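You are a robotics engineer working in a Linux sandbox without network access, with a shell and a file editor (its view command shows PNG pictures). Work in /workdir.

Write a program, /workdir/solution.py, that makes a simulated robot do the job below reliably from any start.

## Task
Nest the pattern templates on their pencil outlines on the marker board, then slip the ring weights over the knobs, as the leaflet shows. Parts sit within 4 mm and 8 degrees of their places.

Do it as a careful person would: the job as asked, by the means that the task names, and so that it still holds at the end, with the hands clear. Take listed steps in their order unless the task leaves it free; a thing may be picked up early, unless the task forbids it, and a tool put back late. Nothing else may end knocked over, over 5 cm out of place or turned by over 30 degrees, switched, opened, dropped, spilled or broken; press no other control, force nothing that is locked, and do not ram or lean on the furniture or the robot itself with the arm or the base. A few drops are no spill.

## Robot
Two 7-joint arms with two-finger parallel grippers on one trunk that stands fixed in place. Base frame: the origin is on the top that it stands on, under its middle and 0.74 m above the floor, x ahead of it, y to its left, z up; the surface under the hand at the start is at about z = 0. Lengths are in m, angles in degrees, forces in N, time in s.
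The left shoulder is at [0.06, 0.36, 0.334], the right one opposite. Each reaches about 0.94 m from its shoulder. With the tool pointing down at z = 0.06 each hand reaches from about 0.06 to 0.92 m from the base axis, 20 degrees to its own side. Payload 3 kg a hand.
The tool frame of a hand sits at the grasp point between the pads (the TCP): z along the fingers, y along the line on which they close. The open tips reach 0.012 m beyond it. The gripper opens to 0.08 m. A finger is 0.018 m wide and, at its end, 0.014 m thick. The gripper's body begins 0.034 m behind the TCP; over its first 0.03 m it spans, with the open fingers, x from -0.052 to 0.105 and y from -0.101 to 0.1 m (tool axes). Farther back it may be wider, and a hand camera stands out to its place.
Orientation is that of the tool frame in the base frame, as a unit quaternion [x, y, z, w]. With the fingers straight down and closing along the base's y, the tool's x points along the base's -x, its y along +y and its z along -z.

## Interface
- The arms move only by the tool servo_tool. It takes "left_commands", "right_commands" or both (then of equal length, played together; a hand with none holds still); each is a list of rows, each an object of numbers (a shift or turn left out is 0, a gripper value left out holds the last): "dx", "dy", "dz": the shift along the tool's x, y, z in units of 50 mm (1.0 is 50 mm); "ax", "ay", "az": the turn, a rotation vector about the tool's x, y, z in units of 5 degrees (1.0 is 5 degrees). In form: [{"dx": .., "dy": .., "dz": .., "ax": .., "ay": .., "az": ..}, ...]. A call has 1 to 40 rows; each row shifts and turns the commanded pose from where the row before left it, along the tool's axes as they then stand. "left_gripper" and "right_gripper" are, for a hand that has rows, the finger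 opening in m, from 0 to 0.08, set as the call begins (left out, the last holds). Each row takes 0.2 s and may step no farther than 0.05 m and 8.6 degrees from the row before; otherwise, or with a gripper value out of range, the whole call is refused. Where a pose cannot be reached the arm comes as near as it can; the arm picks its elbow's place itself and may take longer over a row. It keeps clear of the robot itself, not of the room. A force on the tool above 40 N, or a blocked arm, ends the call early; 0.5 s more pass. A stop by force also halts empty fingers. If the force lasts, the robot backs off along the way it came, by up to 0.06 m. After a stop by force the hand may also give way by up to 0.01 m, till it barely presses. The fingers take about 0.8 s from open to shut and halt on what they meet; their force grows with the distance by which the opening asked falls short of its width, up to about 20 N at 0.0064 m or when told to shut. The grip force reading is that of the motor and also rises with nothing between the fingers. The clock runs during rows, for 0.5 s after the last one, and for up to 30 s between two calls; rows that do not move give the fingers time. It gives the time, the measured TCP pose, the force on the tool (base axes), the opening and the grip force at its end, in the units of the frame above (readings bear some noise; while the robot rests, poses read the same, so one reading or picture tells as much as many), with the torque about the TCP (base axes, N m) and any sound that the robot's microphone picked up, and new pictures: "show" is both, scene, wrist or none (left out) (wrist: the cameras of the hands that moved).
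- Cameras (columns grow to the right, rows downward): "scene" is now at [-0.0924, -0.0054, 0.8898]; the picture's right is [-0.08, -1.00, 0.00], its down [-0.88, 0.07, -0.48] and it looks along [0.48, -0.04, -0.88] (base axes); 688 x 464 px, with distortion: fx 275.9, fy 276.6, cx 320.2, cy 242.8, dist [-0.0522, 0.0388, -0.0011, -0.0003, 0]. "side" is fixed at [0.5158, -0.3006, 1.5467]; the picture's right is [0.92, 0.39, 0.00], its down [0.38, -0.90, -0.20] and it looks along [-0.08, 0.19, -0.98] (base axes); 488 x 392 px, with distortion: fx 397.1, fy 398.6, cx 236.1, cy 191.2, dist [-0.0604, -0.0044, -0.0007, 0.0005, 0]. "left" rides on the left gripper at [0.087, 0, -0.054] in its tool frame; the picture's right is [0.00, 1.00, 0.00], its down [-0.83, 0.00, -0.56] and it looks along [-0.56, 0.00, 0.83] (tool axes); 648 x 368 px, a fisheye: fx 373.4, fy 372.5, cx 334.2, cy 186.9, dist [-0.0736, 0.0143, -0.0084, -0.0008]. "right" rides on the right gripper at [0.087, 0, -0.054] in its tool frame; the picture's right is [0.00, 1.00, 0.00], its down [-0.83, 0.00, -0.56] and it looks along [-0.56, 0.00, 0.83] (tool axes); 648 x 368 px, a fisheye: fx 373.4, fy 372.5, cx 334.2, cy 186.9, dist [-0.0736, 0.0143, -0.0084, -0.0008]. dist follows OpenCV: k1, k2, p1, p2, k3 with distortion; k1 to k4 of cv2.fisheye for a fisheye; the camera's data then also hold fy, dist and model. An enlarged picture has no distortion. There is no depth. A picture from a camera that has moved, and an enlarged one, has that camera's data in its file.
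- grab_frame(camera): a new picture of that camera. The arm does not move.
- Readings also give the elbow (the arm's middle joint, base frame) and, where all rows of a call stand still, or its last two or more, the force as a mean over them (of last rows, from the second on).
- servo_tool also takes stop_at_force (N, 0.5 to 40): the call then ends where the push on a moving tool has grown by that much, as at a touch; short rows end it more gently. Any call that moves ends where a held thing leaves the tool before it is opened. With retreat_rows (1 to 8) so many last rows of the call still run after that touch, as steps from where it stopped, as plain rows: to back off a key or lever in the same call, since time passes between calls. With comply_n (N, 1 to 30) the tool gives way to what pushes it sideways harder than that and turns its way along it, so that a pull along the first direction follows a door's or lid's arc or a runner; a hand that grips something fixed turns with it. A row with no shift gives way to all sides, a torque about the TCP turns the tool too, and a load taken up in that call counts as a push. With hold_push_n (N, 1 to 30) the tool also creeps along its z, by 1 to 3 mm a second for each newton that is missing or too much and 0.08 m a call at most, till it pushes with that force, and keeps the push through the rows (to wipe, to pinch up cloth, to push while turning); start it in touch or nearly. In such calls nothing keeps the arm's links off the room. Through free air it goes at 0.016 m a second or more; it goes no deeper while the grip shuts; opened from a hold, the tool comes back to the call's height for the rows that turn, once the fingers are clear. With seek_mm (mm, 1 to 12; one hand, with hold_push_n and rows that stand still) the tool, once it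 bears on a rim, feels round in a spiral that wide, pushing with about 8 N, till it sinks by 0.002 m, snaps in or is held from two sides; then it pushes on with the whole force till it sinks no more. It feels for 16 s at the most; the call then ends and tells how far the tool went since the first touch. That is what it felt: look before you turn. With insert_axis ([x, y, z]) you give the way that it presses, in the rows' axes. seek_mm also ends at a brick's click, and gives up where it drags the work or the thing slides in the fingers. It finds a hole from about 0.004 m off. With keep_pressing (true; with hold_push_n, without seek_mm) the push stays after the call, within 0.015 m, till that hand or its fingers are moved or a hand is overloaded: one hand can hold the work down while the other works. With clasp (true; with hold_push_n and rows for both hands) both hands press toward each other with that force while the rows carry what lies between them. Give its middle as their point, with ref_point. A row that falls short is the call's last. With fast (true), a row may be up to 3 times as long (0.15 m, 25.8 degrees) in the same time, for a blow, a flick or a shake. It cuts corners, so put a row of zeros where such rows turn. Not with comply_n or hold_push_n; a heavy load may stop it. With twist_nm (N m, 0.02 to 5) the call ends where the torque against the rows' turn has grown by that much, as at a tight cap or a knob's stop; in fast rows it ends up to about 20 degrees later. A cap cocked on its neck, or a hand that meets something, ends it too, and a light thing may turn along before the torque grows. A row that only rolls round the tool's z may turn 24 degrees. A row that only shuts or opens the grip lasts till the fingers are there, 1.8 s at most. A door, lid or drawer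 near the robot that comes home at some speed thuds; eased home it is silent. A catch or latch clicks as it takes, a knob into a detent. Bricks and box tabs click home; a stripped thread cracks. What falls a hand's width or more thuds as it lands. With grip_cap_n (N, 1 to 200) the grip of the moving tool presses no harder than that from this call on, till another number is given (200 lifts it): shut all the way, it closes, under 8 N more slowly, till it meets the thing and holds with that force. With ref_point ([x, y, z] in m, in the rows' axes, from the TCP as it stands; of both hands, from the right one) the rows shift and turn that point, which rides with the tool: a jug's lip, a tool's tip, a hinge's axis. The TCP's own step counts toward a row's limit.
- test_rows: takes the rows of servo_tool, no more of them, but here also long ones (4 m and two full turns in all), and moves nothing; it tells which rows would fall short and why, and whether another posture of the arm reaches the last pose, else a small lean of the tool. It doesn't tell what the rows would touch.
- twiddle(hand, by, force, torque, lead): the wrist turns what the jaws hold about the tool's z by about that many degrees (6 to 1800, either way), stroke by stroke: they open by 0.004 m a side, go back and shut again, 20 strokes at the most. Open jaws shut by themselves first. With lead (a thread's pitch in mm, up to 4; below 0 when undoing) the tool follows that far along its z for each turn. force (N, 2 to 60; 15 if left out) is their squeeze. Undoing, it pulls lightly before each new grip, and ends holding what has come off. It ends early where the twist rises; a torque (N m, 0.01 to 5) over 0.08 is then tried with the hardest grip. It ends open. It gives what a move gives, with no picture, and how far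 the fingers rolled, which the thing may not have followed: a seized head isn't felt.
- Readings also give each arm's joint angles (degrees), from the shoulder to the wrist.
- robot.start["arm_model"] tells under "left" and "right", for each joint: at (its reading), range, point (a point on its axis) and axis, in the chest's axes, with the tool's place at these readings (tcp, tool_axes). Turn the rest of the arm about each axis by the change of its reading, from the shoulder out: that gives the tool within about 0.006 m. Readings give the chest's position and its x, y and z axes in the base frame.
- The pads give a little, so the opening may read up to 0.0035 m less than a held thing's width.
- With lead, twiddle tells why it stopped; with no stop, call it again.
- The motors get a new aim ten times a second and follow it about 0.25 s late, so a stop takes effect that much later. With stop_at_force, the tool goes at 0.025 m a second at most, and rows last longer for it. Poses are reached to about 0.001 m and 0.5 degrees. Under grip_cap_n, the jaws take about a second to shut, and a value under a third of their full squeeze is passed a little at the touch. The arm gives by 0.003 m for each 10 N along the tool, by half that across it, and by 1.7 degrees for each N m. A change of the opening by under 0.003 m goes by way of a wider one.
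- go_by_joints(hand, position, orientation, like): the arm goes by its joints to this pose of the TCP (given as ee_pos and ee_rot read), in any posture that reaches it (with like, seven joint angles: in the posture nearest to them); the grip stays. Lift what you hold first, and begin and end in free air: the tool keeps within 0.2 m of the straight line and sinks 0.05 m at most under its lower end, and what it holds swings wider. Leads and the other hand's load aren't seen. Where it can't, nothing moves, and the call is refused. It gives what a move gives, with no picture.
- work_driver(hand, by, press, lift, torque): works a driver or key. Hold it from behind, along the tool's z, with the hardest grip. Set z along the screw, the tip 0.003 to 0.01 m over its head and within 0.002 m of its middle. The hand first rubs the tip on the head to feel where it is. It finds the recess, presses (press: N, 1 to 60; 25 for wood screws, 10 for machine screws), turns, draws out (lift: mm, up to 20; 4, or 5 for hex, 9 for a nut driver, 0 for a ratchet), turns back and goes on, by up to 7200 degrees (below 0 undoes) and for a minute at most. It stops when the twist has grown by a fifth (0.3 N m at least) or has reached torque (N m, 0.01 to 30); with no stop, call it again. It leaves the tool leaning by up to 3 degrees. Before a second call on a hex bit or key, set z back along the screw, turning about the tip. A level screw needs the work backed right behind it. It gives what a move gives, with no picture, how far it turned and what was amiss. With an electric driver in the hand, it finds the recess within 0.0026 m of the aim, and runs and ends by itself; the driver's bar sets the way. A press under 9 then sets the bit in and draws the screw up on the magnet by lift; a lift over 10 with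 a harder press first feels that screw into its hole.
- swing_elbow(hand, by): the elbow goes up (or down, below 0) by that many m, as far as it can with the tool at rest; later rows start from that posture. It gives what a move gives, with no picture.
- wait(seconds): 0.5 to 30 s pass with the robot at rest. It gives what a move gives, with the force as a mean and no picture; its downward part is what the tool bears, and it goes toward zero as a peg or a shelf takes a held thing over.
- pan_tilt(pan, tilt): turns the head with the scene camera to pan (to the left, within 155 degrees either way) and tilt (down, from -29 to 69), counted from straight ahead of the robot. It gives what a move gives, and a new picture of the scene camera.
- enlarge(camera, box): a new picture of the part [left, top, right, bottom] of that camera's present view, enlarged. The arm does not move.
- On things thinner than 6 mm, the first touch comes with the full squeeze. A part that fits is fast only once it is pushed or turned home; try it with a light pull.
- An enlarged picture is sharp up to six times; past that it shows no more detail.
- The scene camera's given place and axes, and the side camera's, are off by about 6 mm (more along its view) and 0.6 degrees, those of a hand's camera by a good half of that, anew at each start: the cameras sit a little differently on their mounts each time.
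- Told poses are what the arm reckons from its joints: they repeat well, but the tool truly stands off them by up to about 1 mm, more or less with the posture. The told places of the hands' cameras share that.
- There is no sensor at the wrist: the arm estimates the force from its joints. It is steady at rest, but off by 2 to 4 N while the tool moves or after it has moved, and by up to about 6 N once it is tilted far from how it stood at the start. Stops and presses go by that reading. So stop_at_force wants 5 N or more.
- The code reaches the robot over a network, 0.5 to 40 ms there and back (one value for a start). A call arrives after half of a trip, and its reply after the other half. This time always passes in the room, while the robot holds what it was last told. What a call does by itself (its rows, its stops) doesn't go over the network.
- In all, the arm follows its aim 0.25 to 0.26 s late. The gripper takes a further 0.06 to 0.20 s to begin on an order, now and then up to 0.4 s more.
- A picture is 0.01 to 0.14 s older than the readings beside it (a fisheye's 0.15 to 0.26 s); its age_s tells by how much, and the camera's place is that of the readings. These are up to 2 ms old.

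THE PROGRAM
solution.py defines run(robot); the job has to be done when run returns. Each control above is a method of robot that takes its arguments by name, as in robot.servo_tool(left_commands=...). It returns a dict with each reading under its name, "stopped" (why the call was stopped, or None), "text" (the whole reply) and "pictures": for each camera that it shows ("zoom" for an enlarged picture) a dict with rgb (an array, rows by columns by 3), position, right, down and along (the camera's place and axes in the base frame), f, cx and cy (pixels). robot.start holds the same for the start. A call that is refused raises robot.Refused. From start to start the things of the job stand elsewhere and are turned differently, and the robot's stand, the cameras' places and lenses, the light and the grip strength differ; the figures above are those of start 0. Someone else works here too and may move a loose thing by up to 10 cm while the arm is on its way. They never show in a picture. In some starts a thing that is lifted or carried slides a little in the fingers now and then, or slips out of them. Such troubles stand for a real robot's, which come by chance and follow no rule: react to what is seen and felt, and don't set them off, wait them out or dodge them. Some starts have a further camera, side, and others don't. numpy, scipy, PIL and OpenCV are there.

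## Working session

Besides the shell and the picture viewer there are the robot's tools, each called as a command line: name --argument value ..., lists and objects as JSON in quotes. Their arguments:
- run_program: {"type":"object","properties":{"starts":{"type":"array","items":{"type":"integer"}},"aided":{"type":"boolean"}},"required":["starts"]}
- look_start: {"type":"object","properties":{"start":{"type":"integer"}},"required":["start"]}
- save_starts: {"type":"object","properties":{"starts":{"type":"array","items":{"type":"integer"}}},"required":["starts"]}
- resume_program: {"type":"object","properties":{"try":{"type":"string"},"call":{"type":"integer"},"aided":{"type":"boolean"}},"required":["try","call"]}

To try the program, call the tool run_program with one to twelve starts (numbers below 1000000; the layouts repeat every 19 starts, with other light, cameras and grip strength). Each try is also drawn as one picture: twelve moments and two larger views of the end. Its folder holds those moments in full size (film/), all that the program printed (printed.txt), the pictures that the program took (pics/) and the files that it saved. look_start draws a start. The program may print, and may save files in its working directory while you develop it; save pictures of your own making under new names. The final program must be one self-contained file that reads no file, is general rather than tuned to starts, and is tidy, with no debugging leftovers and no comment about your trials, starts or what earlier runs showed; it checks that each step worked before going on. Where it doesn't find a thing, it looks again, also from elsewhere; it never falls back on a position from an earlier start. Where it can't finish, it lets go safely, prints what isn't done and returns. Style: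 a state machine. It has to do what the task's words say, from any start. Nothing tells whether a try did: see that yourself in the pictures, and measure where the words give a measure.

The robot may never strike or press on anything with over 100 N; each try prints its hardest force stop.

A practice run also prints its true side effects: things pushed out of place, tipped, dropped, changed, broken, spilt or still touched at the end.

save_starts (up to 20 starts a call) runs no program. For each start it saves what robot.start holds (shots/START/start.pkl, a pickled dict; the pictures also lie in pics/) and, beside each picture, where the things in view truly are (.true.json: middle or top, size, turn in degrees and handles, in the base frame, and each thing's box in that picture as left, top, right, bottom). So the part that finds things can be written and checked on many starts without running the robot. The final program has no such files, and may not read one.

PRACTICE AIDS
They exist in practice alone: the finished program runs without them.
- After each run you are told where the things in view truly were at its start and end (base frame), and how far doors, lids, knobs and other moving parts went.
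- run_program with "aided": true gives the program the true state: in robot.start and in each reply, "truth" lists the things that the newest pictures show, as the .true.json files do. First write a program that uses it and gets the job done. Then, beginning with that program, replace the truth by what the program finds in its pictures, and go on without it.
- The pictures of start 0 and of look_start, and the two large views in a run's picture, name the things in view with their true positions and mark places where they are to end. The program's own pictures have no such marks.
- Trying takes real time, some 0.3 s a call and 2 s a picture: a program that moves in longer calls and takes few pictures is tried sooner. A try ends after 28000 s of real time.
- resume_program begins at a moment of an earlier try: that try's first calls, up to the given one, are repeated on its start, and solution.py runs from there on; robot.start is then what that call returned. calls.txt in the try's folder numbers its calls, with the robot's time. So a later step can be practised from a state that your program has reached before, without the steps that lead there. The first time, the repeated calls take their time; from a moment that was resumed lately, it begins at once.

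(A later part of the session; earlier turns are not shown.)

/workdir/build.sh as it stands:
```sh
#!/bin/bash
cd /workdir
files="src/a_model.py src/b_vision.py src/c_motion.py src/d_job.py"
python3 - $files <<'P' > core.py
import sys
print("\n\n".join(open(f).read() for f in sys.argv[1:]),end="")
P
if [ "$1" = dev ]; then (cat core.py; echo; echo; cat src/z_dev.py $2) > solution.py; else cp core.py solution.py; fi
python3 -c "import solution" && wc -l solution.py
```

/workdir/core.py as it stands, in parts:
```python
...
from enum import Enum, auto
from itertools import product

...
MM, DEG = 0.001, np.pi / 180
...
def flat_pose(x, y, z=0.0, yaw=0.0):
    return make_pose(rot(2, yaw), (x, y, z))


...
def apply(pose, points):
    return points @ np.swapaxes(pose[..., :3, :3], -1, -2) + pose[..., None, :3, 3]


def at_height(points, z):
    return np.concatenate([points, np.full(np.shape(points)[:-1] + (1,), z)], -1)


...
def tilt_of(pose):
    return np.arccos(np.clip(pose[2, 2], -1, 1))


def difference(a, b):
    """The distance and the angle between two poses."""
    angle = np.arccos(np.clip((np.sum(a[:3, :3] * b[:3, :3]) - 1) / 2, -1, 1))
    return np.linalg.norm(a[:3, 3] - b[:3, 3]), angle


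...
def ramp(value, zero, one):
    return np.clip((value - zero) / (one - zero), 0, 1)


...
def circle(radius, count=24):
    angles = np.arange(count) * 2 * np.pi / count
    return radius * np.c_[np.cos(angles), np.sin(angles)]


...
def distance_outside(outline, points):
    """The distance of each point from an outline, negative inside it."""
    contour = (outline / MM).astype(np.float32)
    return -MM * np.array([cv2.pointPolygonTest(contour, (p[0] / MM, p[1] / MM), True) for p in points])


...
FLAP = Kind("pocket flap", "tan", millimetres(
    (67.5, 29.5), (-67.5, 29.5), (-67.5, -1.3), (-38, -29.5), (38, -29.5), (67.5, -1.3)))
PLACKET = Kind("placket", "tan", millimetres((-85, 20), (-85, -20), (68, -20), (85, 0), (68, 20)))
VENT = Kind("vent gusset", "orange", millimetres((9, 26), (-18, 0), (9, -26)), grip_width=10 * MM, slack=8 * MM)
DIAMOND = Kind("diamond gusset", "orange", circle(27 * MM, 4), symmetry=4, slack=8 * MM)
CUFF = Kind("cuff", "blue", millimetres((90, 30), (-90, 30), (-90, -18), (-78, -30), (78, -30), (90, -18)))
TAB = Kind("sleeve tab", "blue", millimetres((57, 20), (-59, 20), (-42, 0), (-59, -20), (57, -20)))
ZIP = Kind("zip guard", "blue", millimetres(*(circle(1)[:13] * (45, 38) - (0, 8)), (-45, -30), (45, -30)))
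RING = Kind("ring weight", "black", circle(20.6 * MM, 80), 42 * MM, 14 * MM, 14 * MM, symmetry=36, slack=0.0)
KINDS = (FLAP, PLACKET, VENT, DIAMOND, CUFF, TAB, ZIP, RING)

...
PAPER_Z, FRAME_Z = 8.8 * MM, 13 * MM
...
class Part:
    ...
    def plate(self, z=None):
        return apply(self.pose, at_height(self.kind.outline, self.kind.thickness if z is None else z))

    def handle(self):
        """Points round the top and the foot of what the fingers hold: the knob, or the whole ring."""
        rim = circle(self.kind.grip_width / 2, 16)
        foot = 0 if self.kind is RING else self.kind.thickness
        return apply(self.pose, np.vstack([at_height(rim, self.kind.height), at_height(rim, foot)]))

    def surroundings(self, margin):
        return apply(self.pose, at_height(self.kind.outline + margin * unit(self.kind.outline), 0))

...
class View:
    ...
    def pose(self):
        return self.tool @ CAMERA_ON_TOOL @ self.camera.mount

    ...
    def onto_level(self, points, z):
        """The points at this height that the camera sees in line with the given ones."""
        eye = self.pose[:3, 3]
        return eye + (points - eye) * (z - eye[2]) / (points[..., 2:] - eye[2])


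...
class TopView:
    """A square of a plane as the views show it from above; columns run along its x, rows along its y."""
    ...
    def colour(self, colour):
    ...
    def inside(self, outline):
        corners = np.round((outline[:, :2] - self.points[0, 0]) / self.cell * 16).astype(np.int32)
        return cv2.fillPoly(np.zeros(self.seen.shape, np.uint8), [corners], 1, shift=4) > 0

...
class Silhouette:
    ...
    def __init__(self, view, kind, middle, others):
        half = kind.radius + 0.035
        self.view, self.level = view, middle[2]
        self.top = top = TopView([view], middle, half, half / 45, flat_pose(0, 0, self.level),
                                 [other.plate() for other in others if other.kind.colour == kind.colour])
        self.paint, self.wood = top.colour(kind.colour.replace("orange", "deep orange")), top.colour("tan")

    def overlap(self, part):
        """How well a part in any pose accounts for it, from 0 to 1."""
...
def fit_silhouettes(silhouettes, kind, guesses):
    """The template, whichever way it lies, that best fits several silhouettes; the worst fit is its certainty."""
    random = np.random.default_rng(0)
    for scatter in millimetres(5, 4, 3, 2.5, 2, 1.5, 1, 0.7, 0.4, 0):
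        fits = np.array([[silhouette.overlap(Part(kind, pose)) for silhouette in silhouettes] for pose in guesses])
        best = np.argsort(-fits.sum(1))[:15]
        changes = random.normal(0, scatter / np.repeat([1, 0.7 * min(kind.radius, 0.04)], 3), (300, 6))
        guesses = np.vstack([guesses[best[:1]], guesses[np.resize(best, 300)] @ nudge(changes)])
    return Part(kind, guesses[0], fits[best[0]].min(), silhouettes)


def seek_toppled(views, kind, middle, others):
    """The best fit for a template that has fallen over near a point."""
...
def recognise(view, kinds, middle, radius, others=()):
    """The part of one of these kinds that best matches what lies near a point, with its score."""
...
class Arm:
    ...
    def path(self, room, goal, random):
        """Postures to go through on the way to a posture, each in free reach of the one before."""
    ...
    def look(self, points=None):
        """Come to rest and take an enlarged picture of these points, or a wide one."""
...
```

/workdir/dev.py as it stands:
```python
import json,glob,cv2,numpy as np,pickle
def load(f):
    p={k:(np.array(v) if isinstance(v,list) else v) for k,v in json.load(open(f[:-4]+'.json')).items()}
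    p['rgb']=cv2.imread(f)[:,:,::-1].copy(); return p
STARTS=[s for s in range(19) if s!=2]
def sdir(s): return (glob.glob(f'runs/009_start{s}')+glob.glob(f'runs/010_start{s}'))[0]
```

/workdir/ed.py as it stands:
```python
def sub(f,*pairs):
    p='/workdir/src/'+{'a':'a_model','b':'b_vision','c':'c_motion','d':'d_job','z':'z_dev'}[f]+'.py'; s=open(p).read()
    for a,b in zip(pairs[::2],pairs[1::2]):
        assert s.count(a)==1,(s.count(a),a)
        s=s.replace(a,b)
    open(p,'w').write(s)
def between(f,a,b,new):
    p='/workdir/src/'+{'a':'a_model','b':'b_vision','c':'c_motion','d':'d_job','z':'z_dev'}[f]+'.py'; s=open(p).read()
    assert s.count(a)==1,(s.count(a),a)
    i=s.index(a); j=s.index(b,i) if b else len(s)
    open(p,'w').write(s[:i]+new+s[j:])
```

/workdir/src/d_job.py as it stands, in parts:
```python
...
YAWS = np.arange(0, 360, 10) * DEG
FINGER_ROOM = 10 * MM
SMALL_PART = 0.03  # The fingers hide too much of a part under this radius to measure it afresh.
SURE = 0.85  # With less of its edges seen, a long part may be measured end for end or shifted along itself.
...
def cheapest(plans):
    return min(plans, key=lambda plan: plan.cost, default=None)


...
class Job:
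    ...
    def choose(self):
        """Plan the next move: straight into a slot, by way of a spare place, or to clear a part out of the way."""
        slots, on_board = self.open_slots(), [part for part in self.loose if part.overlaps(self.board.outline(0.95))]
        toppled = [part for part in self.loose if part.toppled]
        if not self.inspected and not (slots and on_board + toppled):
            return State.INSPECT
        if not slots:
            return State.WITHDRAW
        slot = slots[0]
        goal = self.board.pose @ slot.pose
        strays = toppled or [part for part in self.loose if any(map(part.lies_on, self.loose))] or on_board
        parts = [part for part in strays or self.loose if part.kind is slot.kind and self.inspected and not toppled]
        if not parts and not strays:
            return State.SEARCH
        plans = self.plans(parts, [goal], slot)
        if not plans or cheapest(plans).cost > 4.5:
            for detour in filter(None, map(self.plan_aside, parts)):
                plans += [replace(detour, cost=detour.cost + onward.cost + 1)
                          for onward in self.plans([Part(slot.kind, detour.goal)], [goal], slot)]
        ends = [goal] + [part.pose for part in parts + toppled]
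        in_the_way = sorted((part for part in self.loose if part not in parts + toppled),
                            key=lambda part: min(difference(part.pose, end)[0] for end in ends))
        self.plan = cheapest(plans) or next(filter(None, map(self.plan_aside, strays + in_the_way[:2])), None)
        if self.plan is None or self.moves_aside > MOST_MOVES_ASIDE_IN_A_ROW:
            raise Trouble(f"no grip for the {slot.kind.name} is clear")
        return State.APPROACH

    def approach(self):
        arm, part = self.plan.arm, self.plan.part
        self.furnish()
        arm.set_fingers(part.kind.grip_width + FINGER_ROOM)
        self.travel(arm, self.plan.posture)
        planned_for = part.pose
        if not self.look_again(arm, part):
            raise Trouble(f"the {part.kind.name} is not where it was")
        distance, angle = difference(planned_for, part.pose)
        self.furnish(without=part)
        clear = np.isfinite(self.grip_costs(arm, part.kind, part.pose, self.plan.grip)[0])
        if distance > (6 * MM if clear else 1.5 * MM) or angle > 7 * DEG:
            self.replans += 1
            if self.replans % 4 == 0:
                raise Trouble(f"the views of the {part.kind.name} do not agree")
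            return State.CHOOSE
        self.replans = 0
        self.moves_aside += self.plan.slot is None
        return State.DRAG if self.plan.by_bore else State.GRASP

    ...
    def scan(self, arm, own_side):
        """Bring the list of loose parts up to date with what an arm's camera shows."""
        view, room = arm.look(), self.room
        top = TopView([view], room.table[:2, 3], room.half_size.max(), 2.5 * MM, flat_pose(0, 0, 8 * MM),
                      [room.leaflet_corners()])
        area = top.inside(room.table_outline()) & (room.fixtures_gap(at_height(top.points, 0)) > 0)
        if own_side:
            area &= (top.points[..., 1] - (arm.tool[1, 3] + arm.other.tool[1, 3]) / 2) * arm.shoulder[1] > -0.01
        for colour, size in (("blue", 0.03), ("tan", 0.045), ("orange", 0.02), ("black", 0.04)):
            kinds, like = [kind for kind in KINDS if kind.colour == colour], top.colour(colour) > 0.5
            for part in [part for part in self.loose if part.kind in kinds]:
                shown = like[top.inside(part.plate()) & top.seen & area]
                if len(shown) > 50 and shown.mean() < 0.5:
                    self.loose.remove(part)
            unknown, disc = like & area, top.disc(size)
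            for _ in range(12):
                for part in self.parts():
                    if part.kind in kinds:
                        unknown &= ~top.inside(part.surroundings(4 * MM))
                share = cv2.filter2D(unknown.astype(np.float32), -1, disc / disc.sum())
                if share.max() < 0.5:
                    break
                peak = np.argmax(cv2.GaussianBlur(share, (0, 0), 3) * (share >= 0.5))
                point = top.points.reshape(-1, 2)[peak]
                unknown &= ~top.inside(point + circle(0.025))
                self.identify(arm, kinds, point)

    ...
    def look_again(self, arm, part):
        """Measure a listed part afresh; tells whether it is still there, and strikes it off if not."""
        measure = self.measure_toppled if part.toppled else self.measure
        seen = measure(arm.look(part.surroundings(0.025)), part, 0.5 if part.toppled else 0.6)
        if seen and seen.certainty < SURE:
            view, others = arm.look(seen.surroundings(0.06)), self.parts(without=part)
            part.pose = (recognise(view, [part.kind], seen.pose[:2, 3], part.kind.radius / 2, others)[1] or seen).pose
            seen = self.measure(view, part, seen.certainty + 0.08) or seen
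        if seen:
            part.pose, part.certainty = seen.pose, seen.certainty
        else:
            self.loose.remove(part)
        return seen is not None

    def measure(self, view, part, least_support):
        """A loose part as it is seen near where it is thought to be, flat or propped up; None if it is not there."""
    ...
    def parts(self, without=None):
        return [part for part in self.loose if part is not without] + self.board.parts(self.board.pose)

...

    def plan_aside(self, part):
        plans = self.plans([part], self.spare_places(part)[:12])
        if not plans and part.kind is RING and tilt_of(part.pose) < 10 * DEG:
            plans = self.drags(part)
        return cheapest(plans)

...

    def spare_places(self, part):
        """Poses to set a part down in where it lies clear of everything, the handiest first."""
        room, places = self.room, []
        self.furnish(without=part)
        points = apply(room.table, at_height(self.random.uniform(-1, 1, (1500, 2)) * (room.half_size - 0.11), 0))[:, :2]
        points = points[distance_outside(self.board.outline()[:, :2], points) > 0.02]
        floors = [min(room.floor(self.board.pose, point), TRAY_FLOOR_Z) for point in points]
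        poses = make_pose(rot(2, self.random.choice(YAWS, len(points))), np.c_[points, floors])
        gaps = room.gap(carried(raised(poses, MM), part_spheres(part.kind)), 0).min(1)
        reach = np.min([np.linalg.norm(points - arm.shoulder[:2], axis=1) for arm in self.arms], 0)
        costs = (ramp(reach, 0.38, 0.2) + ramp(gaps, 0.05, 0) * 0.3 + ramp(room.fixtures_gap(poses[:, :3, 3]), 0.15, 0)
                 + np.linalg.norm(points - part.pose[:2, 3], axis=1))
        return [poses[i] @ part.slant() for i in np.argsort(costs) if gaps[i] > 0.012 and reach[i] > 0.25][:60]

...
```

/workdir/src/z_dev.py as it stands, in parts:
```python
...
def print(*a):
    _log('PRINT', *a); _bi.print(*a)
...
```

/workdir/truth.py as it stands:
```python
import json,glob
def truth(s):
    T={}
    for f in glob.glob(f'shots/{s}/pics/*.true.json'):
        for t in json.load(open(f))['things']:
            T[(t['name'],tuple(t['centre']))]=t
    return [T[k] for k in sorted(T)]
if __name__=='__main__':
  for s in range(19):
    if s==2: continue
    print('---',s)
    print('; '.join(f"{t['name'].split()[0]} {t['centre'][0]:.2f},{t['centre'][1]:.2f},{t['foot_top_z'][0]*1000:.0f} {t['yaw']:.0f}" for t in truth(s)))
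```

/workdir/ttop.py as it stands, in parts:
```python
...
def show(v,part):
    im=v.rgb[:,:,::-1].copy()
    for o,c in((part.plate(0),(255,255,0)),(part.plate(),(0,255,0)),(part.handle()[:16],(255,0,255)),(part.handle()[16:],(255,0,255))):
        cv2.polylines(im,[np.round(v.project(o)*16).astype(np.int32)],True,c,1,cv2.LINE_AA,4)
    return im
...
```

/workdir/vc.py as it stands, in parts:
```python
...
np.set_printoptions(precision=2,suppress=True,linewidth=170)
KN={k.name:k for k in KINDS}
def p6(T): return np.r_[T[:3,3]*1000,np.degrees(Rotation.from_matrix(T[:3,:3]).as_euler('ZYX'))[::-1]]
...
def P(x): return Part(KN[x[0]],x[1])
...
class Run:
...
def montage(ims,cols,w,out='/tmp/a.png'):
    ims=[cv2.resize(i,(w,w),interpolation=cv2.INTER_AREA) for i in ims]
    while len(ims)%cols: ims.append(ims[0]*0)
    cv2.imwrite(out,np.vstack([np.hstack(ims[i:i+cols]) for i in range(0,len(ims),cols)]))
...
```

```bash
cd /workdir && cat > /tmp/e.py <<'E'
import sys; sys.path.insert(0,'/workdir')
from ed import *
sub('a','from itertools import product','from itertools import chain, product')
sub('d','''        if seen and seen.certainty < SURE:
            view, others = arm.look(seen.surroundings(0.06)), self.parts(without=part)
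            part.pose = (recognise(view, [part.kind], seen.pose[:2, 3], part.kind.radius / 2, others)[1] or seen).pose
            seen = self.measure(view, part, seen.certainty + 0.08) or seen
        if seen:
            part.pose, part.certainty = seen.pose, seen.certainty
''','''        latest = seen or part
        if latest.certainty < SURE:
            kinds = KINDS[part.kind.colour] if part.certainty < SURE else [part.kind]
            view = arm.look(latest.surroundings(0.06))
            score, match = recognise(view, kinds, latest.pose[:2, 3], part.kind.radius / 2, self.parts(without=part))
            if score > 0.4:
                part.kind, part.pose = match.kind, match.pose
                seen = self.measure(view, part, seen.certainty + 0.08 if seen else SURE) or seen
        if seen:
            part.kind, part.pose, part.certainty = seen.kind, seen.pose, seen.certainty
''',
'''        planned_for = part.pose
''','''        expected = replace(part)
''',
'''difference(planned_for, part.pose)''','''difference(expected.pose, part.pose)''',
'''        if distance > (6 * MM if clear else 1.5 * MM) or angle > 7 * DEG:''',
'''        if distance > (6 * MM if clear else 1.5 * MM) or angle > 7 * DEG or part.kind is not expected.kind:''',
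'''            kinds, like = [kind for kind in KINDS if kind.colour == colour], top.colour(colour) > 0.5''',
'''            kinds, like = KINDS[colour], top.colour(colour) > 0.5''',
'''        ends = [goal] + [part.pose for part in parts + toppled]
        in_the_way = sorted((part for part in self.loose if part not in parts + toppled),
                            key=lambda part: min(difference(part.pose, end)[0] for end in ends))
        self.plan = cheapest(plans) or next(filter(None, map(self.plan_aside, strays + in_the_way[:2])), None)
''','''        ends = np.array([goal] + [part.pose for part in parts + strays])[:, :2, 3]
        gaps = {part: distance_outside(part.plate()[:, :2], ends).min() for part in self.loose}
        clearings = (self.plan_aside(part, ends) for part in sorted(gaps, key=gaps.get)
                     if gaps[part] < HAND_ROOM and part not in parts + strays)
        self.plan = cheapest(plans) or next(filter(None, chain(map(self.plan_aside, strays), clearings)), None)
''',
'''FINGER_ROOM = 10 * MM
''','''FINGER_ROOM, HAND_ROOM = 10 * MM, 0.1
''',
'''    def plan_aside(self, part):
        plans = self.plans([part], self.spare_places(part)[:12])''',
'''    def plan_aside(self, part, away_from=()):
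        plans = self.plans([part], self.spare_places(part, away_from)[:12])''',
'''    def spare_places(self, part):''','''    def spare_places(self, part, away_from=()):''',
'''        floors = [min(room.floor''','''        for point in away_from:
            points = points[np.linalg.norm(points - point, axis=1) > HAND_ROOM + part.kind.radius]
        floors = [min(room.floor''')
sub('a','KINDS = (FLAP, PLACKET, VENT, DIAMOND, CUFF, TAB, ZIP, RING)','KINDS = {"tan": (FLAP, PLACKET), "orange": (VENT, DIAMOND), "blue": (CUFF, TAB, ZIP), "black": (RING,)}')
sub('b','''        self.top = top = TopView([view], middle, half, half / 45, flat_pose(0, 0, self.level),
                                 [other.plate() for other in others if other.kind.colour == kind.colour])
        self.paint, self.wood = top.colour(kind.colour.replace("orange", "deep orange")), top.colour("tan")
''','''        alike = [other.plate() for other in others if other.kind.colour == kind.colour]
        self.top = top = TopView([view], middle, half, half / 45, flat_pose(0, 0, self.level),
                                 alike + [other.handle() for other in others])
        self.paint, self.wood = top.colour(kind.colour.replace("orange", "deep orange")), top.colour("tan")
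        for other in others:
            self.wood[top.inside(view.onto_level(other.plate(), self.level))] *= 0.5
''',
'''        best = np.argsort(-fits.sum(1))[:15]
''','''        bodies = at_height(kind.outline, 0), at_height(circle(kind.grip_width / 2), kind.height)
        hovering = sum(ramp(np.abs(apply(guesses, body)[..., 2].min(1) - FRAME_Z / 2), 0.01, 0.1) for body in bodies)
        best = np.argsort(3 * hovering - fits.mean(1))[:15]
''',
'''    """The template, whichever way it lies, that best fits several silhouettes; the worst fit is its certainty."""''',
'''    """The template, resting on its edge and knob, that best fits the silhouettes; the worst fit is its certainty."""''')
E
python3 /tmp/e.py; grep -n "KINDS" src/*.py *.py | grep -v "^core\|^solution"; sed -i 's/for k in KINDS}/for ks in KINDS.values() for k in ks}/' vc.py; ./build.sh dev src/x_topple.py
```

```text
src/a_model.py:160:KINDS = {"tan": (FLAP, PLACKET), "orange": (VENT, DIAMOND), "blue": (CUFF, TAB, ZIP), "black": (RING,)}
src/d_job.py:446:            kinds, like = KINDS[colour], top.colour(colour) > 0.5
src/d_job.py:488:            kinds = KINDS[part.kind.colour] if part.certainty < SURE else [part.kind]
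tplan.py:30:        k=[k for k in KINDS if t['name'].startswith(k.name)][0]
vc.py:7:KN={k.name:k for k in KINDS}
2169 solution.py
```

```bash
cd /workdir && sed -i 's/k=\[k for k in KINDS if/k=[k for ks in KINDS.values() for k in ks if/' tplan.py && cat > tsil.py <<'E'
from ttop import *
ims=[]
for spec in sys.argv[1:]:
    run,ns,kn,x,y=spec.split(':'); ns=[int(n) for n in ns.split(',')]
    R=Run(run); vs={c['n']:c for c in R.cases}
    others=[c for c in R.cases if c['what']=='rec' and c['args'][0]!='sil' and c['n']<=ns[-1]][-1]['args'][3]
    mid=np.array([float(x),float(y),20])/1000
    others=[P(o) for o in others if KN[o[0]].colour!='orange' or np.linalg.norm(o[1][:3,3]-mid)>0.04]
    views=[R.view(vs[n]) for n in ns]; kind=dict(v=VENT,d=DIAMOND)[kn]
    for k in (1,2,3):
        p=seek_toppled(views[:k],kind,mid,others); mid=p.pose[:3,3]
        print(run,k,[round(float(s.overlap(p)),2) for s in p.silhouettes],(p.pose@(0,0,.015,1))[:3]*1000,round(tilt_of(p.pose)/DEG),round(np.degrees(np.arctan2(p.pose[1,2],p.pose[0,2]))))
    ims+=[show(v,p) for v in views]
montage(ims,6,250)
E
python3 tsil.py 028_20017:404,413,416:v:300:-200 028_20017:646,669,672:v:260:300 028_20017:459,462,465:d:595:-470 028_12:165,178,181:v:255:-74
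```

```text
028_20017 1 [0.87] [ 302.96 -209.73   10.31] 109 -33
028_20017 2 [0.85, 0.83] [ 306.08 -202.97   17.05] 106 -34
028_20017 3 [0.81, 0.82, 0.84] [ 305.13 -202.92   16.2 ] 107 -35
028_20017 1 [0.57] [241.83 308.16  22.88] 123 -134
028_20017 2 [0.93, 0.26] [244.58 334.14  20.97] 89 -150
028_20017 3 [0.47, 0.49, 0.47] [240.47 349.25   7.91] 104 -81
028_20017 1 [0.71] [ 598.13 -467.84   16.56] 114 5
028_20017 2 [0.71, 0.28] [ 598.75 -469.08   15.49] 114 2
028_20017 3 [0.7, 0.26, 0.66] [ 600.09 -471.58   11.58] 121 -13
028_12 1 [0.88] [247.5  -71.2   11.37] 138 177
028_12 2 [0.89, 0.9] [247.17 -69.8   12.66] 137 176
028_12 3 [0.85, 0.91, 0.89] [247.69 -69.77  12.46] 134 -179
```

View /tmp/a.png

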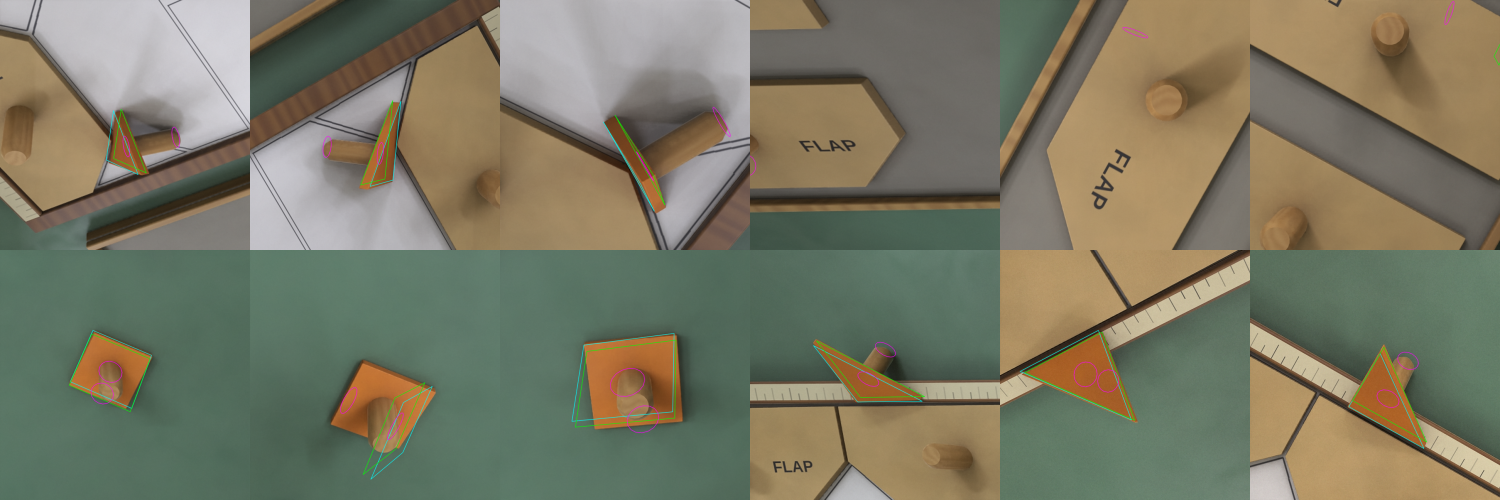

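run_program --starts '[8,20017,12,5,14,17]'

```text
start 8: the program ran to its end; ended at 2094 s after 1295 calls; force stops 0; side effects: none; picture: runs/029_start8/film.png
truly, at the start (base frame, m): marker board middle [0.361, -0.087, 0.007], turned -89.0 degrees; pocket flap template middle [0.275, 0.322, 0.021], turned -90.0 degrees; pocket flap template middle [0.336, 0.146, 0.021], turned 34.0 degrees; diamond gusset template middle [0.175, -0.197, 0.015], turned 177.0 degrees; vent gusset template middle [0.372, -0.651, 0.015], turned -11.0 degrees; vent gusset template middle [0.211, -0.591, 0.015], turned -134.0 degrees; pocket flap template middle [0.362, 0.322, 0.021], turned 90.0 degrees; pocket flap template middle [0.179, 0.002, 0.015], turned 89.0 degrees; cuff template middle [0.368, -0.372, 0.021], turned -90.0 degrees; zip guard template middle [0.558, -0.413, 0.015], turned 85.0 degrees; placket template middle [0.457, -0.368, 0.021], turned -90.0 degrees; sleeve tab template middle [0.571, -0.559, 0.015], turned 79.0 degrees; ring weight middle [0.165, 0.219, 0.007], turned -34.0 degrees; ring weight middle [0.605, 0.413, 0.007], turned -13.0 degrees; ring weight middle [0.513, 0.442, 0.007], turned 92.0 degrees; ring weight middle [0.462, 0.182, 0.013], turned 60.0 degrees
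truly, at the end (base frame, m): marker board middle [0.361, -0.087, 0.007], turned -89.0 degrees; pocket flap template middle [0.275, 0.322, 0.021], turned -90.0 degrees; pocket flap template middle [0.277, -0.02, 0.024], turned 91.0 degrees; diamond gusset template middle [0.309, -0.114, 0.022], turned -22.0 degrees; vent gusset template middle [0.312, -0.21, 0.024], turned -88.0 degrees; vent gusset template middle [0.306, 0.035, 0.024], turned 92.0 degrees; pocket flap template middle [0.362, 0.322, 0.021], turned 90.0 degrees; pocket flap template middle [0.28, -0.157, 0.024], turned 92.0 degrees; cuff template middle [0.587, 0.295, 0.015], turned 120.0 degrees; zip guard template middle [0.558, -0.413, 0.015], turned 85.0 degrees; placket template middle [0.457, -0.368, 0.021], turned -90.0 degrees; sleeve tab template middle [0.571, -0.559, 0.015], turned 79.0 degrees; ring weight middle [0.165, 0.219, 0.007], turned -34.0 degrees; ring weight middle [0.605, 0.413, 0.007], turned -13.0 degrees; ring weight middle [0.513, 0.442, 0.007], turned 92.0 degrees; ring weight middle [0.446, 0.269, 0.013], turned 9.0 degrees
CARRY: PRACTICE laid vent gusset down at [ 0.38 -0.43]
SEARCH: no vent gusset is to be seen
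APPROACH: the vent gusset is not where it was
APPROACH: the vent gusset is not where it was
CARRY: PRACTICE laid vent gusset down at [0.47 0.16]
INSPECT: the vent gusset is out of its place
APPROACH: the vent gusset is not where it was
APPROACH: the vent gusset is not where it was
CARRY: PRACTICE laid diamond gusset down at [ 0.29 -0.12]
CHOOSE: no grip for the diamond gusset is clear
CHOOSE: no grip for the diamond gusset is clear
CHOOSE: no grip for the diamond gusset is clear
CHOOSE: no grip for the diamond gusset is clear
CHOOSE: no grip for the diamond gusset is clear
CHOOSE: no grip for the diamond gusset is clear
CHOOSE: no grip for the diamond gusset is clear
CHOOSE: no grip for the diamond gusset is clear
CHOOSE: no grip for the diamond gusset is clear
CHOOSE: no grip for the diamond gusset is clear
Not done: diamond gusset (step 3), pocket flap (step 4), pocket flap (step 4), zip guard (step 5), cuff (step 5), sleeve tab (step 6), placket (step 6), ring weight (step 7), ring weight (step 7), ring weight (step 7), ring weight (step 7), ring weight (step 7)

start 20017: the program ran to its end; ended at 1538 s after 982 calls; force stops 0; side effects: none; picture: runs/029_start20017/film.png
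truly, at the start (base frame, m): marker board middle [0.342, -0.09, 0.007], turned -90.0 degrees; pocket flap template middle [0.266, 0.319, 0.021], turned -89.0 degrees; pocket flap template middle [0.268, 0.165, 0.021], turned 91.0 degrees; diamond gusset template middle [0.387, -0.352, 0.021], turned 78.0 degrees; vent gusset template middle [0.283, -0.287, 0.021], turned -60.0 degrees; vent gusset template middle [0.208, -0.637, 0.015], turned 121.0 degrees; pocket flap template middle [0.352, 0.321, 0.021], turned 91.0 degrees; pocket flap template middle [0.355, 0.167, 0.021], turned -89.0 degrees; cuff template middle [0.174, -0.47, 0.015], turned 109.0 degrees; zip guard template middle [0.316, -0.512, 0.021], turned -142.0 degrees; placket template middle [0.457, -0.368, 0.021], turned -90.0 degrees; sleeve tab template middle [0.457, -0.522, 0.021], turned -90.0 degrees; ring weight middle [0.568, 0.237, 0.007], turned -76.0 degrees; ring weight middle [0.541, 0.374, 0.007], turned -57.0 degrees; ring weight middle [0.456, 0.151, 0.013], turned -145.0 degrees; ring weight middle [0.601, 0.14, 0.007], turned -19.0 degrees
truly, at the end (base frame, m): marker board middle [0.342, -0.09, 0.007], turned -90.0 degrees; pocket flap template middle [0.265, 0.319, 0.021], turned -89.0 degrees; pocket flap template middle [0.259, -0.021, 0.024], turned 90.0 degrees; diamond gusset template middle [0.29, -0.09, 0.024], turned 180.0 degrees; vent gusset template middle [0.289, -0.212, 0.024], turned -91.0 degrees; vent gusset template middle [0.291, 0.033, 0.024], turned 89.0 degrees; pocket flap template middle [0.352, 0.321, 0.021], turned 91.0 degrees; pocket flap template middle [0.259, -0.159, 0.024], turned 89.0 degrees; cuff template middle [0.174, -0.47,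 0.015], turned 109.0 degrees; zip guard template middle [0.316, -0.512, 0.021], turned -142.0 degrees; placket template middle [0.457, -0.368, 0.021], turned -90.0 degrees; sleeve tab template middle [0.457, -0.522, 0.021], turned -90.0 degrees; ring weight middle [0.568, 0.237, 0.007], turned -76.0 degrees; ring weight middle [0.541, 0.374, 0.007], turned -57.0 degrees; ring weight middle [0.456, 0.151, 0.013], turned -145.0 degrees; ring weight middle [0.601, 0.14, 0.007], turned -19.0 degrees
CARRY: PRACTICE laid vent gusset down at [ 0.28 -0.04]
APPROACH: the vent gusset is not where it was
SET_DOWN: the vent gusset has shifted in the fingers
APPROACH: the vent gusset is not where it was
APPROACH: the vent gusset is not where it was
CARRY: PRACTICE laid vent gusset down at [ 0.29 -0.12]
APPROACH: the vent gusset is not where it was
CARRY: PRACTICE laid diamond gusset down at [ 0.37 -0.23]
CHOOSE: no grip for the diamond gusset is clear
GRASP: the fingers do not get round the diamond gusset
GRASP: the fingers do not get round the diamond gusset
SEARCH: no diamond gusset is to be seen
CARRY: the right arm did not finish its move (stopped (right hand): the held thing left the tool; the commanded pose is now the measured one)
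CARRY: the right arm did not finish its move (stopped (right hand): the held thing left the tool; the commanded pose is now the measured one)
Not done: pocket flap (step 4), pocket flap (step 4), zip guard (step 5), cuff (step 5), sleeve tab (step 6), placket (step 6), ring weight (step 7), ring weight (step 7), ring weight (step 7), ring weight (step 7), ring weight (step 7)

start 12: the program ran to its end; ended at 663 s after 396 calls; force stops 0; side effects: none; picture: runs/029_start12/film.png
truly, at the start (base frame, m): marker board middle [0.382, -0.096, 0.007], turned -90.0 degrees; pocket flap template middle [0.275, 0.322, 0.021], turned -90.0 degrees; pocket flap template middle [0.275, 0.168, 0.021], turned 90.0 degrees; diamond gusset template middle [0.28, -0.32, 0.021], turned -70.0 degrees; vent gusset template middle [0.466, -0.542, 0.021], turned -101.0 degrees; pocket flap template middle [0.405, 0.323, 0.021], turned 174.0 degrees; pocket flap template middle [0.351, 0.161, 0.021], turned 89.0 degrees; cuff template middle [0.368, -0.372, 0.021], turned -90.0 degrees; zip guard template middle [0.179, -0.561, 0.015], turned 125.0 degrees; placket template middle [0.457, -0.368, 0.021], turned -90.0 degrees; sleeve tab template middle [0.171, -0.418, 0.015], turned -84.0 degrees; ring weight middle [0.624, 0.205, 0.007], turned 165.0 degrees; ring weight middle [0.281, 0.465, 0.007], turned 97.0 degrees; ring weight middle [0.551, 0.208, 0.007], turned -89.0 degrees; ring weight middle [0.582, 0.274, 0.007], turned -26.0 degrees; ring weight middle [0.297, -0.506, 0.013], turned -21.0 degrees
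truly, at the end (base frame, m): marker board middle [0.382, -0.096, 0.007], turned -90.0 degrees; pocket flap template middle [0.275, 0.322, 0.021], turned -90.0 degrees; pocket flap template middle [0.275, 0.168, 0.021], turned 90.0 degrees; diamond gusset template middle [0.33, -0.097, 0.024], turned -89.0 degrees; vent gusset template middle [0.328, 0.025, 0.024], turned 92.0 degrees; vent gusset template middle [0.331, -0.219, 0.024], turned -90.0 degrees; pocket flap template middle [0.3, -0.166, 0.024], turned 91.0 degrees; pocket flap template middle [0.299, -0.029, 0.024], turned 90.0 degrees; cuff template middle [0.368, -0.371, 0.021], turned -90.0 degrees; zip guard template middle [0.179, -0.561, 0.015], turned 125.0 degrees; placket template middle [0.457, -0.368, 0.021], turned -90.0 degrees; sleeve tab template middle [0.171, -0.418, 0.015], turned -84.0 degrees; ring weight middle [0.624, 0.205, 0.007], turned 165.0 degrees; ring weight middle [0.281, 0.465, 0.007], turned 97.0 degrees; ring weight middle [0.551, 0.208, 0.007], turned -89.0 degrees; ring weight middle [0.582, 0.274, 0.007], turned -26.0 degrees
CARRY: PRACTICE laid vent gusset down at [ 0.21 -0.14]
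CARRY: PRACTICE laid vent gusset down at [ 0.4  -0.41]
CARRY: PRACTICE laid diamond gusset down at [ 0.3  -0.16]
Not done: pocket flap (step 4), pocket flap (step 4), zip guard (step 5), cuff (step 5), sleeve tab (step 6), placket (step 6), ring weight (step 7), ring weight (step 7), ring weight (step 7), ring weight (step 7), ring weight (step 7)

start 5: the program ran to its end; ended at 1229 s after 837 calls; force stops 0; side effects: none; picture: runs/029_start5/film.png
truly, at the start (base frame, m): marker board middle [0.331, 0.159, 0.007], turned -92.0 degrees; pocket flap template middle [0.225, 0.572, 0.021], turned -90.0 degrees; pocket flap template middle [0.225, 0.418, 0.021], turned 90.0 degrees; diamond gusset template middle [0.108, -0.099, 0.015], turned 7.0 degrees; vent gusset template middle [0.572, -0.203, 0.015], turned -163.0 degrees; vent gusset template middle [0.221, -0.301, 0.021], turned -127.0 degrees; pocket flap template middle [0.312, 0.572, 0.021], turned 90.0 degrees; pocket flap template middle [0.349, 0.412, 0.021], turned -92.0 degrees; cuff template middle [0.318, -0.122, 0.021], turned -90.0 degrees; zip guard template middle [0.106, -0.229, 0.015], turned 95.0 degrees; placket template middle [0.407, -0.118, 0.021], turned -90.0 degrees; sleeve tab template middle [0.407, -0.272, 0.021], turned -90.0 degrees; ring weight middle [0.396, 0.719, 0.007], turned 160.0 degrees; ring weight middle [0.119, 0.585, 0.007], turned -13.0 degrees; ring weight middle [0.564, 0.602, 0.007], turned -167.0 degrees; ring weight middle [0.415, 0.399, 0.013], turned 89.0 degrees
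truly, at the end (base frame, m): marker board middle [0.331, 0.159, 0.007], turned -92.0 degrees; pocket flap template middle [0.246, 0.094, 0.024], turned 88.0 degrees; pocket flap template middle [0.255, 0.421, 0.021], turned 86.0 degrees; diamond gusset template middle [0.279, 0.161, 0.024], turned -3.0 degrees; vent gusset template middle [0.274, 0.039, 0.024], turned -93.0 degrees; vent gusset template middle [0.285, 0.283, 0.024], turned 88.0 degrees; pocket flap template middle [0.251, 0.23, 0.024], turned 88.0 degrees; pocket flap template middle [0.349, 0.412, 0.021], turned -92.0 degrees; cuff template middle [0.318, -0.122, 0.021], turned -90.0 degrees; zip guard template middle [0.106, -0.229, 0.015], turned 95.0 degrees; placket template middle [0.407, -0.118, 0.021], turned -90.0 degrees; sleeve tab template middle [0.407, -0.272, 0.021], turned -90.0 degrees; ring weight middle [0.396, 0.719, 0.007], turned 160.0 degrees; ring weight middle [0.119, 0.585, 0.007], turned -13.0 degrees; ring weight middle [0.564, 0.602, 0.007], turned -167.0 degrees; ring weight middle [0.415, 0.399, 0.013], turned 89.0 degrees
GRASP: the pocket flap is not in the fingers
CARRY: PRACTICE laid vent gusset down at [0.37 0.07]
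SEARCH: no vent gusset is to be seen
APPROACH: the vent gusset is not where it was
APPROACH: the vent gusset is not where it was
CARRY: PRACTICE laid diamond gusset down at [ 0.13 -0.05]
Not done: pocket flap (step 4), pocket flap (step 4), zip guard (step 5), cuff (step 5), sleeve tab (step 6), placket (step 6), ring weight (step 7), ring weight (step 7), ring weight (step 7), ring weight (step 7), ring weight (step 7)

start 14: the program ran to its end; ended at 990 s after 664 calls; force stops 0; side effects: none; picture: runs/029_start14/film.png
truly, at the start (base frame, m): marker board middle [0.365, -0.093, 0.007], turned -89.0 degrees; pocket flap template middle [0.275, 0.322, 0.021], turned -90.0 degrees; pocket flap template middle [0.275, 0.168, 0.021], turned 90.0 degrees; diamond gusset template middle [0.408, -0.542, 0.021], turned -175.0 degrees; vent gusset template middle [0.139, -0.453, 0.015], turned 91.0 degrees; vent gusset template middle [0.166, -0.3, 0.015], turned 23.0 degrees; pocket flap template middle [0.362, 0.322, 0.021], turned 90.0 degrees; pocket flap template middle [0.156, 0.221, 0.015], turned 88.0 degrees; cuff template middle [0.368, -0.372, 0.021], turned -90.0 degrees; zip guard template middle [0.613, -0.404, 0.015], turned 30.0 degrees; placket template middle [0.457, -0.368, 0.021], turned -90.0 degrees; sleeve tab template middle [0.315, -0.642, 0.015], turned 171.0 degrees; ring weight middle [0.597, 0.205, 0.007], turned 127.0 degrees; ring weight middle [0.441, 0.189, 0.013], turned -1.0 degrees; ring weight middle [0.371, 0.472, 0.007], turned 81.0 degrees; ring weight middle [0.149, 0.055, 0.007], turned 157.0 degrees
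truly, at the end (base frame, m): marker board middle [0.365, -0.093, 0.007], turned -89.0 degrees; pocket flap template middle [0.275, 0.322, 0.021], turned -90.0 degrees; pocket flap template middle [0.282, -0.026, 0.024], turned 91.0 degrees; diamond gusset template middle [0.408, -0.542, 0.021], turned -175.0 degrees; vent gusset template middle [0.182, -0.26, 0.012], turned -156.0 degrees; vent gusset template middle [0.311, 0.028, 0.024], turned 91.0 degrees; pocket flap template middle [0.284, -0.163, 0.024], turned 92.0 degrees; pocket flap template middle [0.156, 0.221, 0.015], turned 88.0 degrees; cuff template middle [0.362, -0.429, 0.021], turned -97.0 degrees; zip guard template middle [0.613, -0.404, 0.015], turned 30.0 degrees; placket template middle [0.457, -0.368, 0.021], turned -90.0 degrees; sleeve tab template middle [0.315, -0.642, 0.015], turned 171.0 degrees; ring weight middle [0.597, 0.205, 0.007], turned 127.0 degrees; ring weight middle [0.441, 0.189, 0.013], turned -1.0 degrees; ring weight middle [0.371, 0.472, 0.007], turned 81.0 degrees; ring weight middle [0.149, 0.055, 0.007], turned 157.0 degrees
GRASP: the pocket flap is not in the fingers
CARRY: PRACTICE laid vent gusset down at [ 0.21 -0.28]
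SEARCH: no vent gusset is to be seen
CHOOSE: no grip for the vent gusset is clear
CHOOSE: no grip for the vent gusset is clear
CHOOSE: no grip for the vent gusset is clear
CHOOSE: no grip for the vent gusset is clear
SEARCH: no vent gusset is to be seen
Not done: vent gusset (step 3), diamond gusset (step 3), pocket flap (step 4), pocket flap (step 4), zip guard (step 5), cuff (step 5), sleeve tab (step 6), placket (step 6), ring weight (step 7), ring weight (step 7), ring weight (step 7), ring weight (step 7), ring weight (step 7)

start 17: the program ran to its end; ended at 1720 s after 1080 calls; force stops 0; side effects: none; picture: runs/029_start17/film.png
truly, at the start (base frame, m): marker board middle [0.305, -0.09, 0.007], turned -90.0 degrees; pocket flap template middle [0.225, 0.322, 0.021], turned -90.0 degrees; pocket flap template middle [0.225, 0.168, 0.021], turned 90.0 degrees; diamond gusset template middle [0.383, -0.329, 0.021], turned 92.0 degrees; vent gusset template middle [0.104, -0.241, 0.015], turned -143.0 degrees; vent gusset template middle [0.276, -0.348, 0.021], turned -87.0 degrees; pocket flap template middle [0.312, 0.322, 0.021], turned 90.0 degrees; pocket flap template middle [0.389, 0.464, 0.015], turned 177.0 degrees; cuff template middle [0.4, -0.64, 0.015], turned -4.0 degrees; zip guard template middle [0.318, -0.533, 0.021], turned -90.0 degrees; placket template middle [0.358, -0.415, 0.021], turned -174.0 degrees; sleeve tab template middle [0.531, -0.495, 0.015], turned -121.0 degrees; ring weight middle [0.618, 0.187, 0.007], turned -40.0 degrees; ring weight middle [0.592, 0.27, 0.007], turned 106.0 degrees; ring weight middle [0.519, 0.47, 0.007], turned -21.0 degrees; ring weight middle [0.411, 0.212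, 0.013], turned -58.0 degrees
truly, at the end (base frame, m): marker board middle [0.305, -0.09, 0.007], turned -90.0 degrees; pocket flap template middle [0.225, 0.322, 0.021], turned -90.0 degrees; pocket flap template middle [0.222, -0.021, 0.024], turned 90.0 degrees; diamond gusset template middle [0.329, -0.283, 0.018], turned -92.0 degrees; vent gusset template middle [0.253, -0.212, 0.024], turned -90.0 degrees; vent gusset template middle [0.253, 0.032, 0.024], turned 90.0 degrees; pocket flap template middle [0.223, -0.159, 0.024], turned 90.0 degrees; pocket flap template middle [0.389, 0.464, 0.015], turned 177.0 degrees; cuff template middle [0.4, -0.64, 0.015], turned -4.0 degrees; zip guard template middle [0.318, -0.533, 0.021], turned -90.0 degrees; placket template middle [0.358, -0.415, 0.021], turned -174.0 degrees; sleeve tab template middle [0.531, -0.495, 0.015], turned -121.0 degrees; ring weight middle [0.618, 0.187, 0.007], turned -40.0 degrees; ring weight middle [0.592, 0.27, 0.007], turned 106.0 degrees; ring weight middle [0.519, 0.47, 0.007], turned -21.0 degrees; ring weight middle [0.411, 0.212, 0.013], turned -58.0 degrees
CARRY: the right arm did not finish its move (stopped (right hand): the held thing left the tool; the commanded pose is now the measured one)
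CARRY: PRACTICE laid vent gusset down at [ 0.24 -0.09]
CHOOSE: no grip for the vent gusset is clear
CHOOSE: no grip for the vent gusset is clear
CHOOSE: no grip for the vent gusset is clear
CHOOSE: no grip for the vent gusset is clear
CHOOSE: no grip for the vent gusset is clear
CHOOSE: no grip for the vent gusset is clear
CHOOSE: no grip for the vent gusset is clear
CARRY: PRACTICE laid vent gusset down at [ 0.21 -0.2 ]
CHOOSE: no grip for the vent gusset is clear
GRASP: the fingers do not get round the vent gusset
CHOOSE: no grip for the vent gusset is clear
CHOOSE: no grip for the vent gusset is clear
CHOOSE: no grip for the vent gusset is clear
INSPECT: the pocket flap is out of its place
CARRY: PRACTICE laid diamond gusset down at [ 0.36 -0.29]
CHOOSE: no grip for the diamond gusset is clear
CHOOSE: no grip for the diamond gusset is clear
CHOOSE: no grip for the diamond gusset is clear
CHOOSE: no grip for the diamond gusset is clear
CHOOSE: no grip for the diamond gusset is clear
CHOOSE: no grip for the diamond gusset is clear
CHOOSE: no grip for the diamond gusset is clear
CHOOSE: no grip for the diamond gusset is clear
CHOOSE: no grip for the diamond gusset is clear
CHOOSE: no grip for the diamond gusset is clear
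Not done: diamond gusset (step 3), pocket flap (step 4), pocket flap (step 4), zip guard (step 5), cuff (step 5), sleeve tab (step 6), placket (step 6), ring weight (step 7), ring weight (step 7), ring weight (step 7), ring weight (step 7), ring weight (step 7)
```

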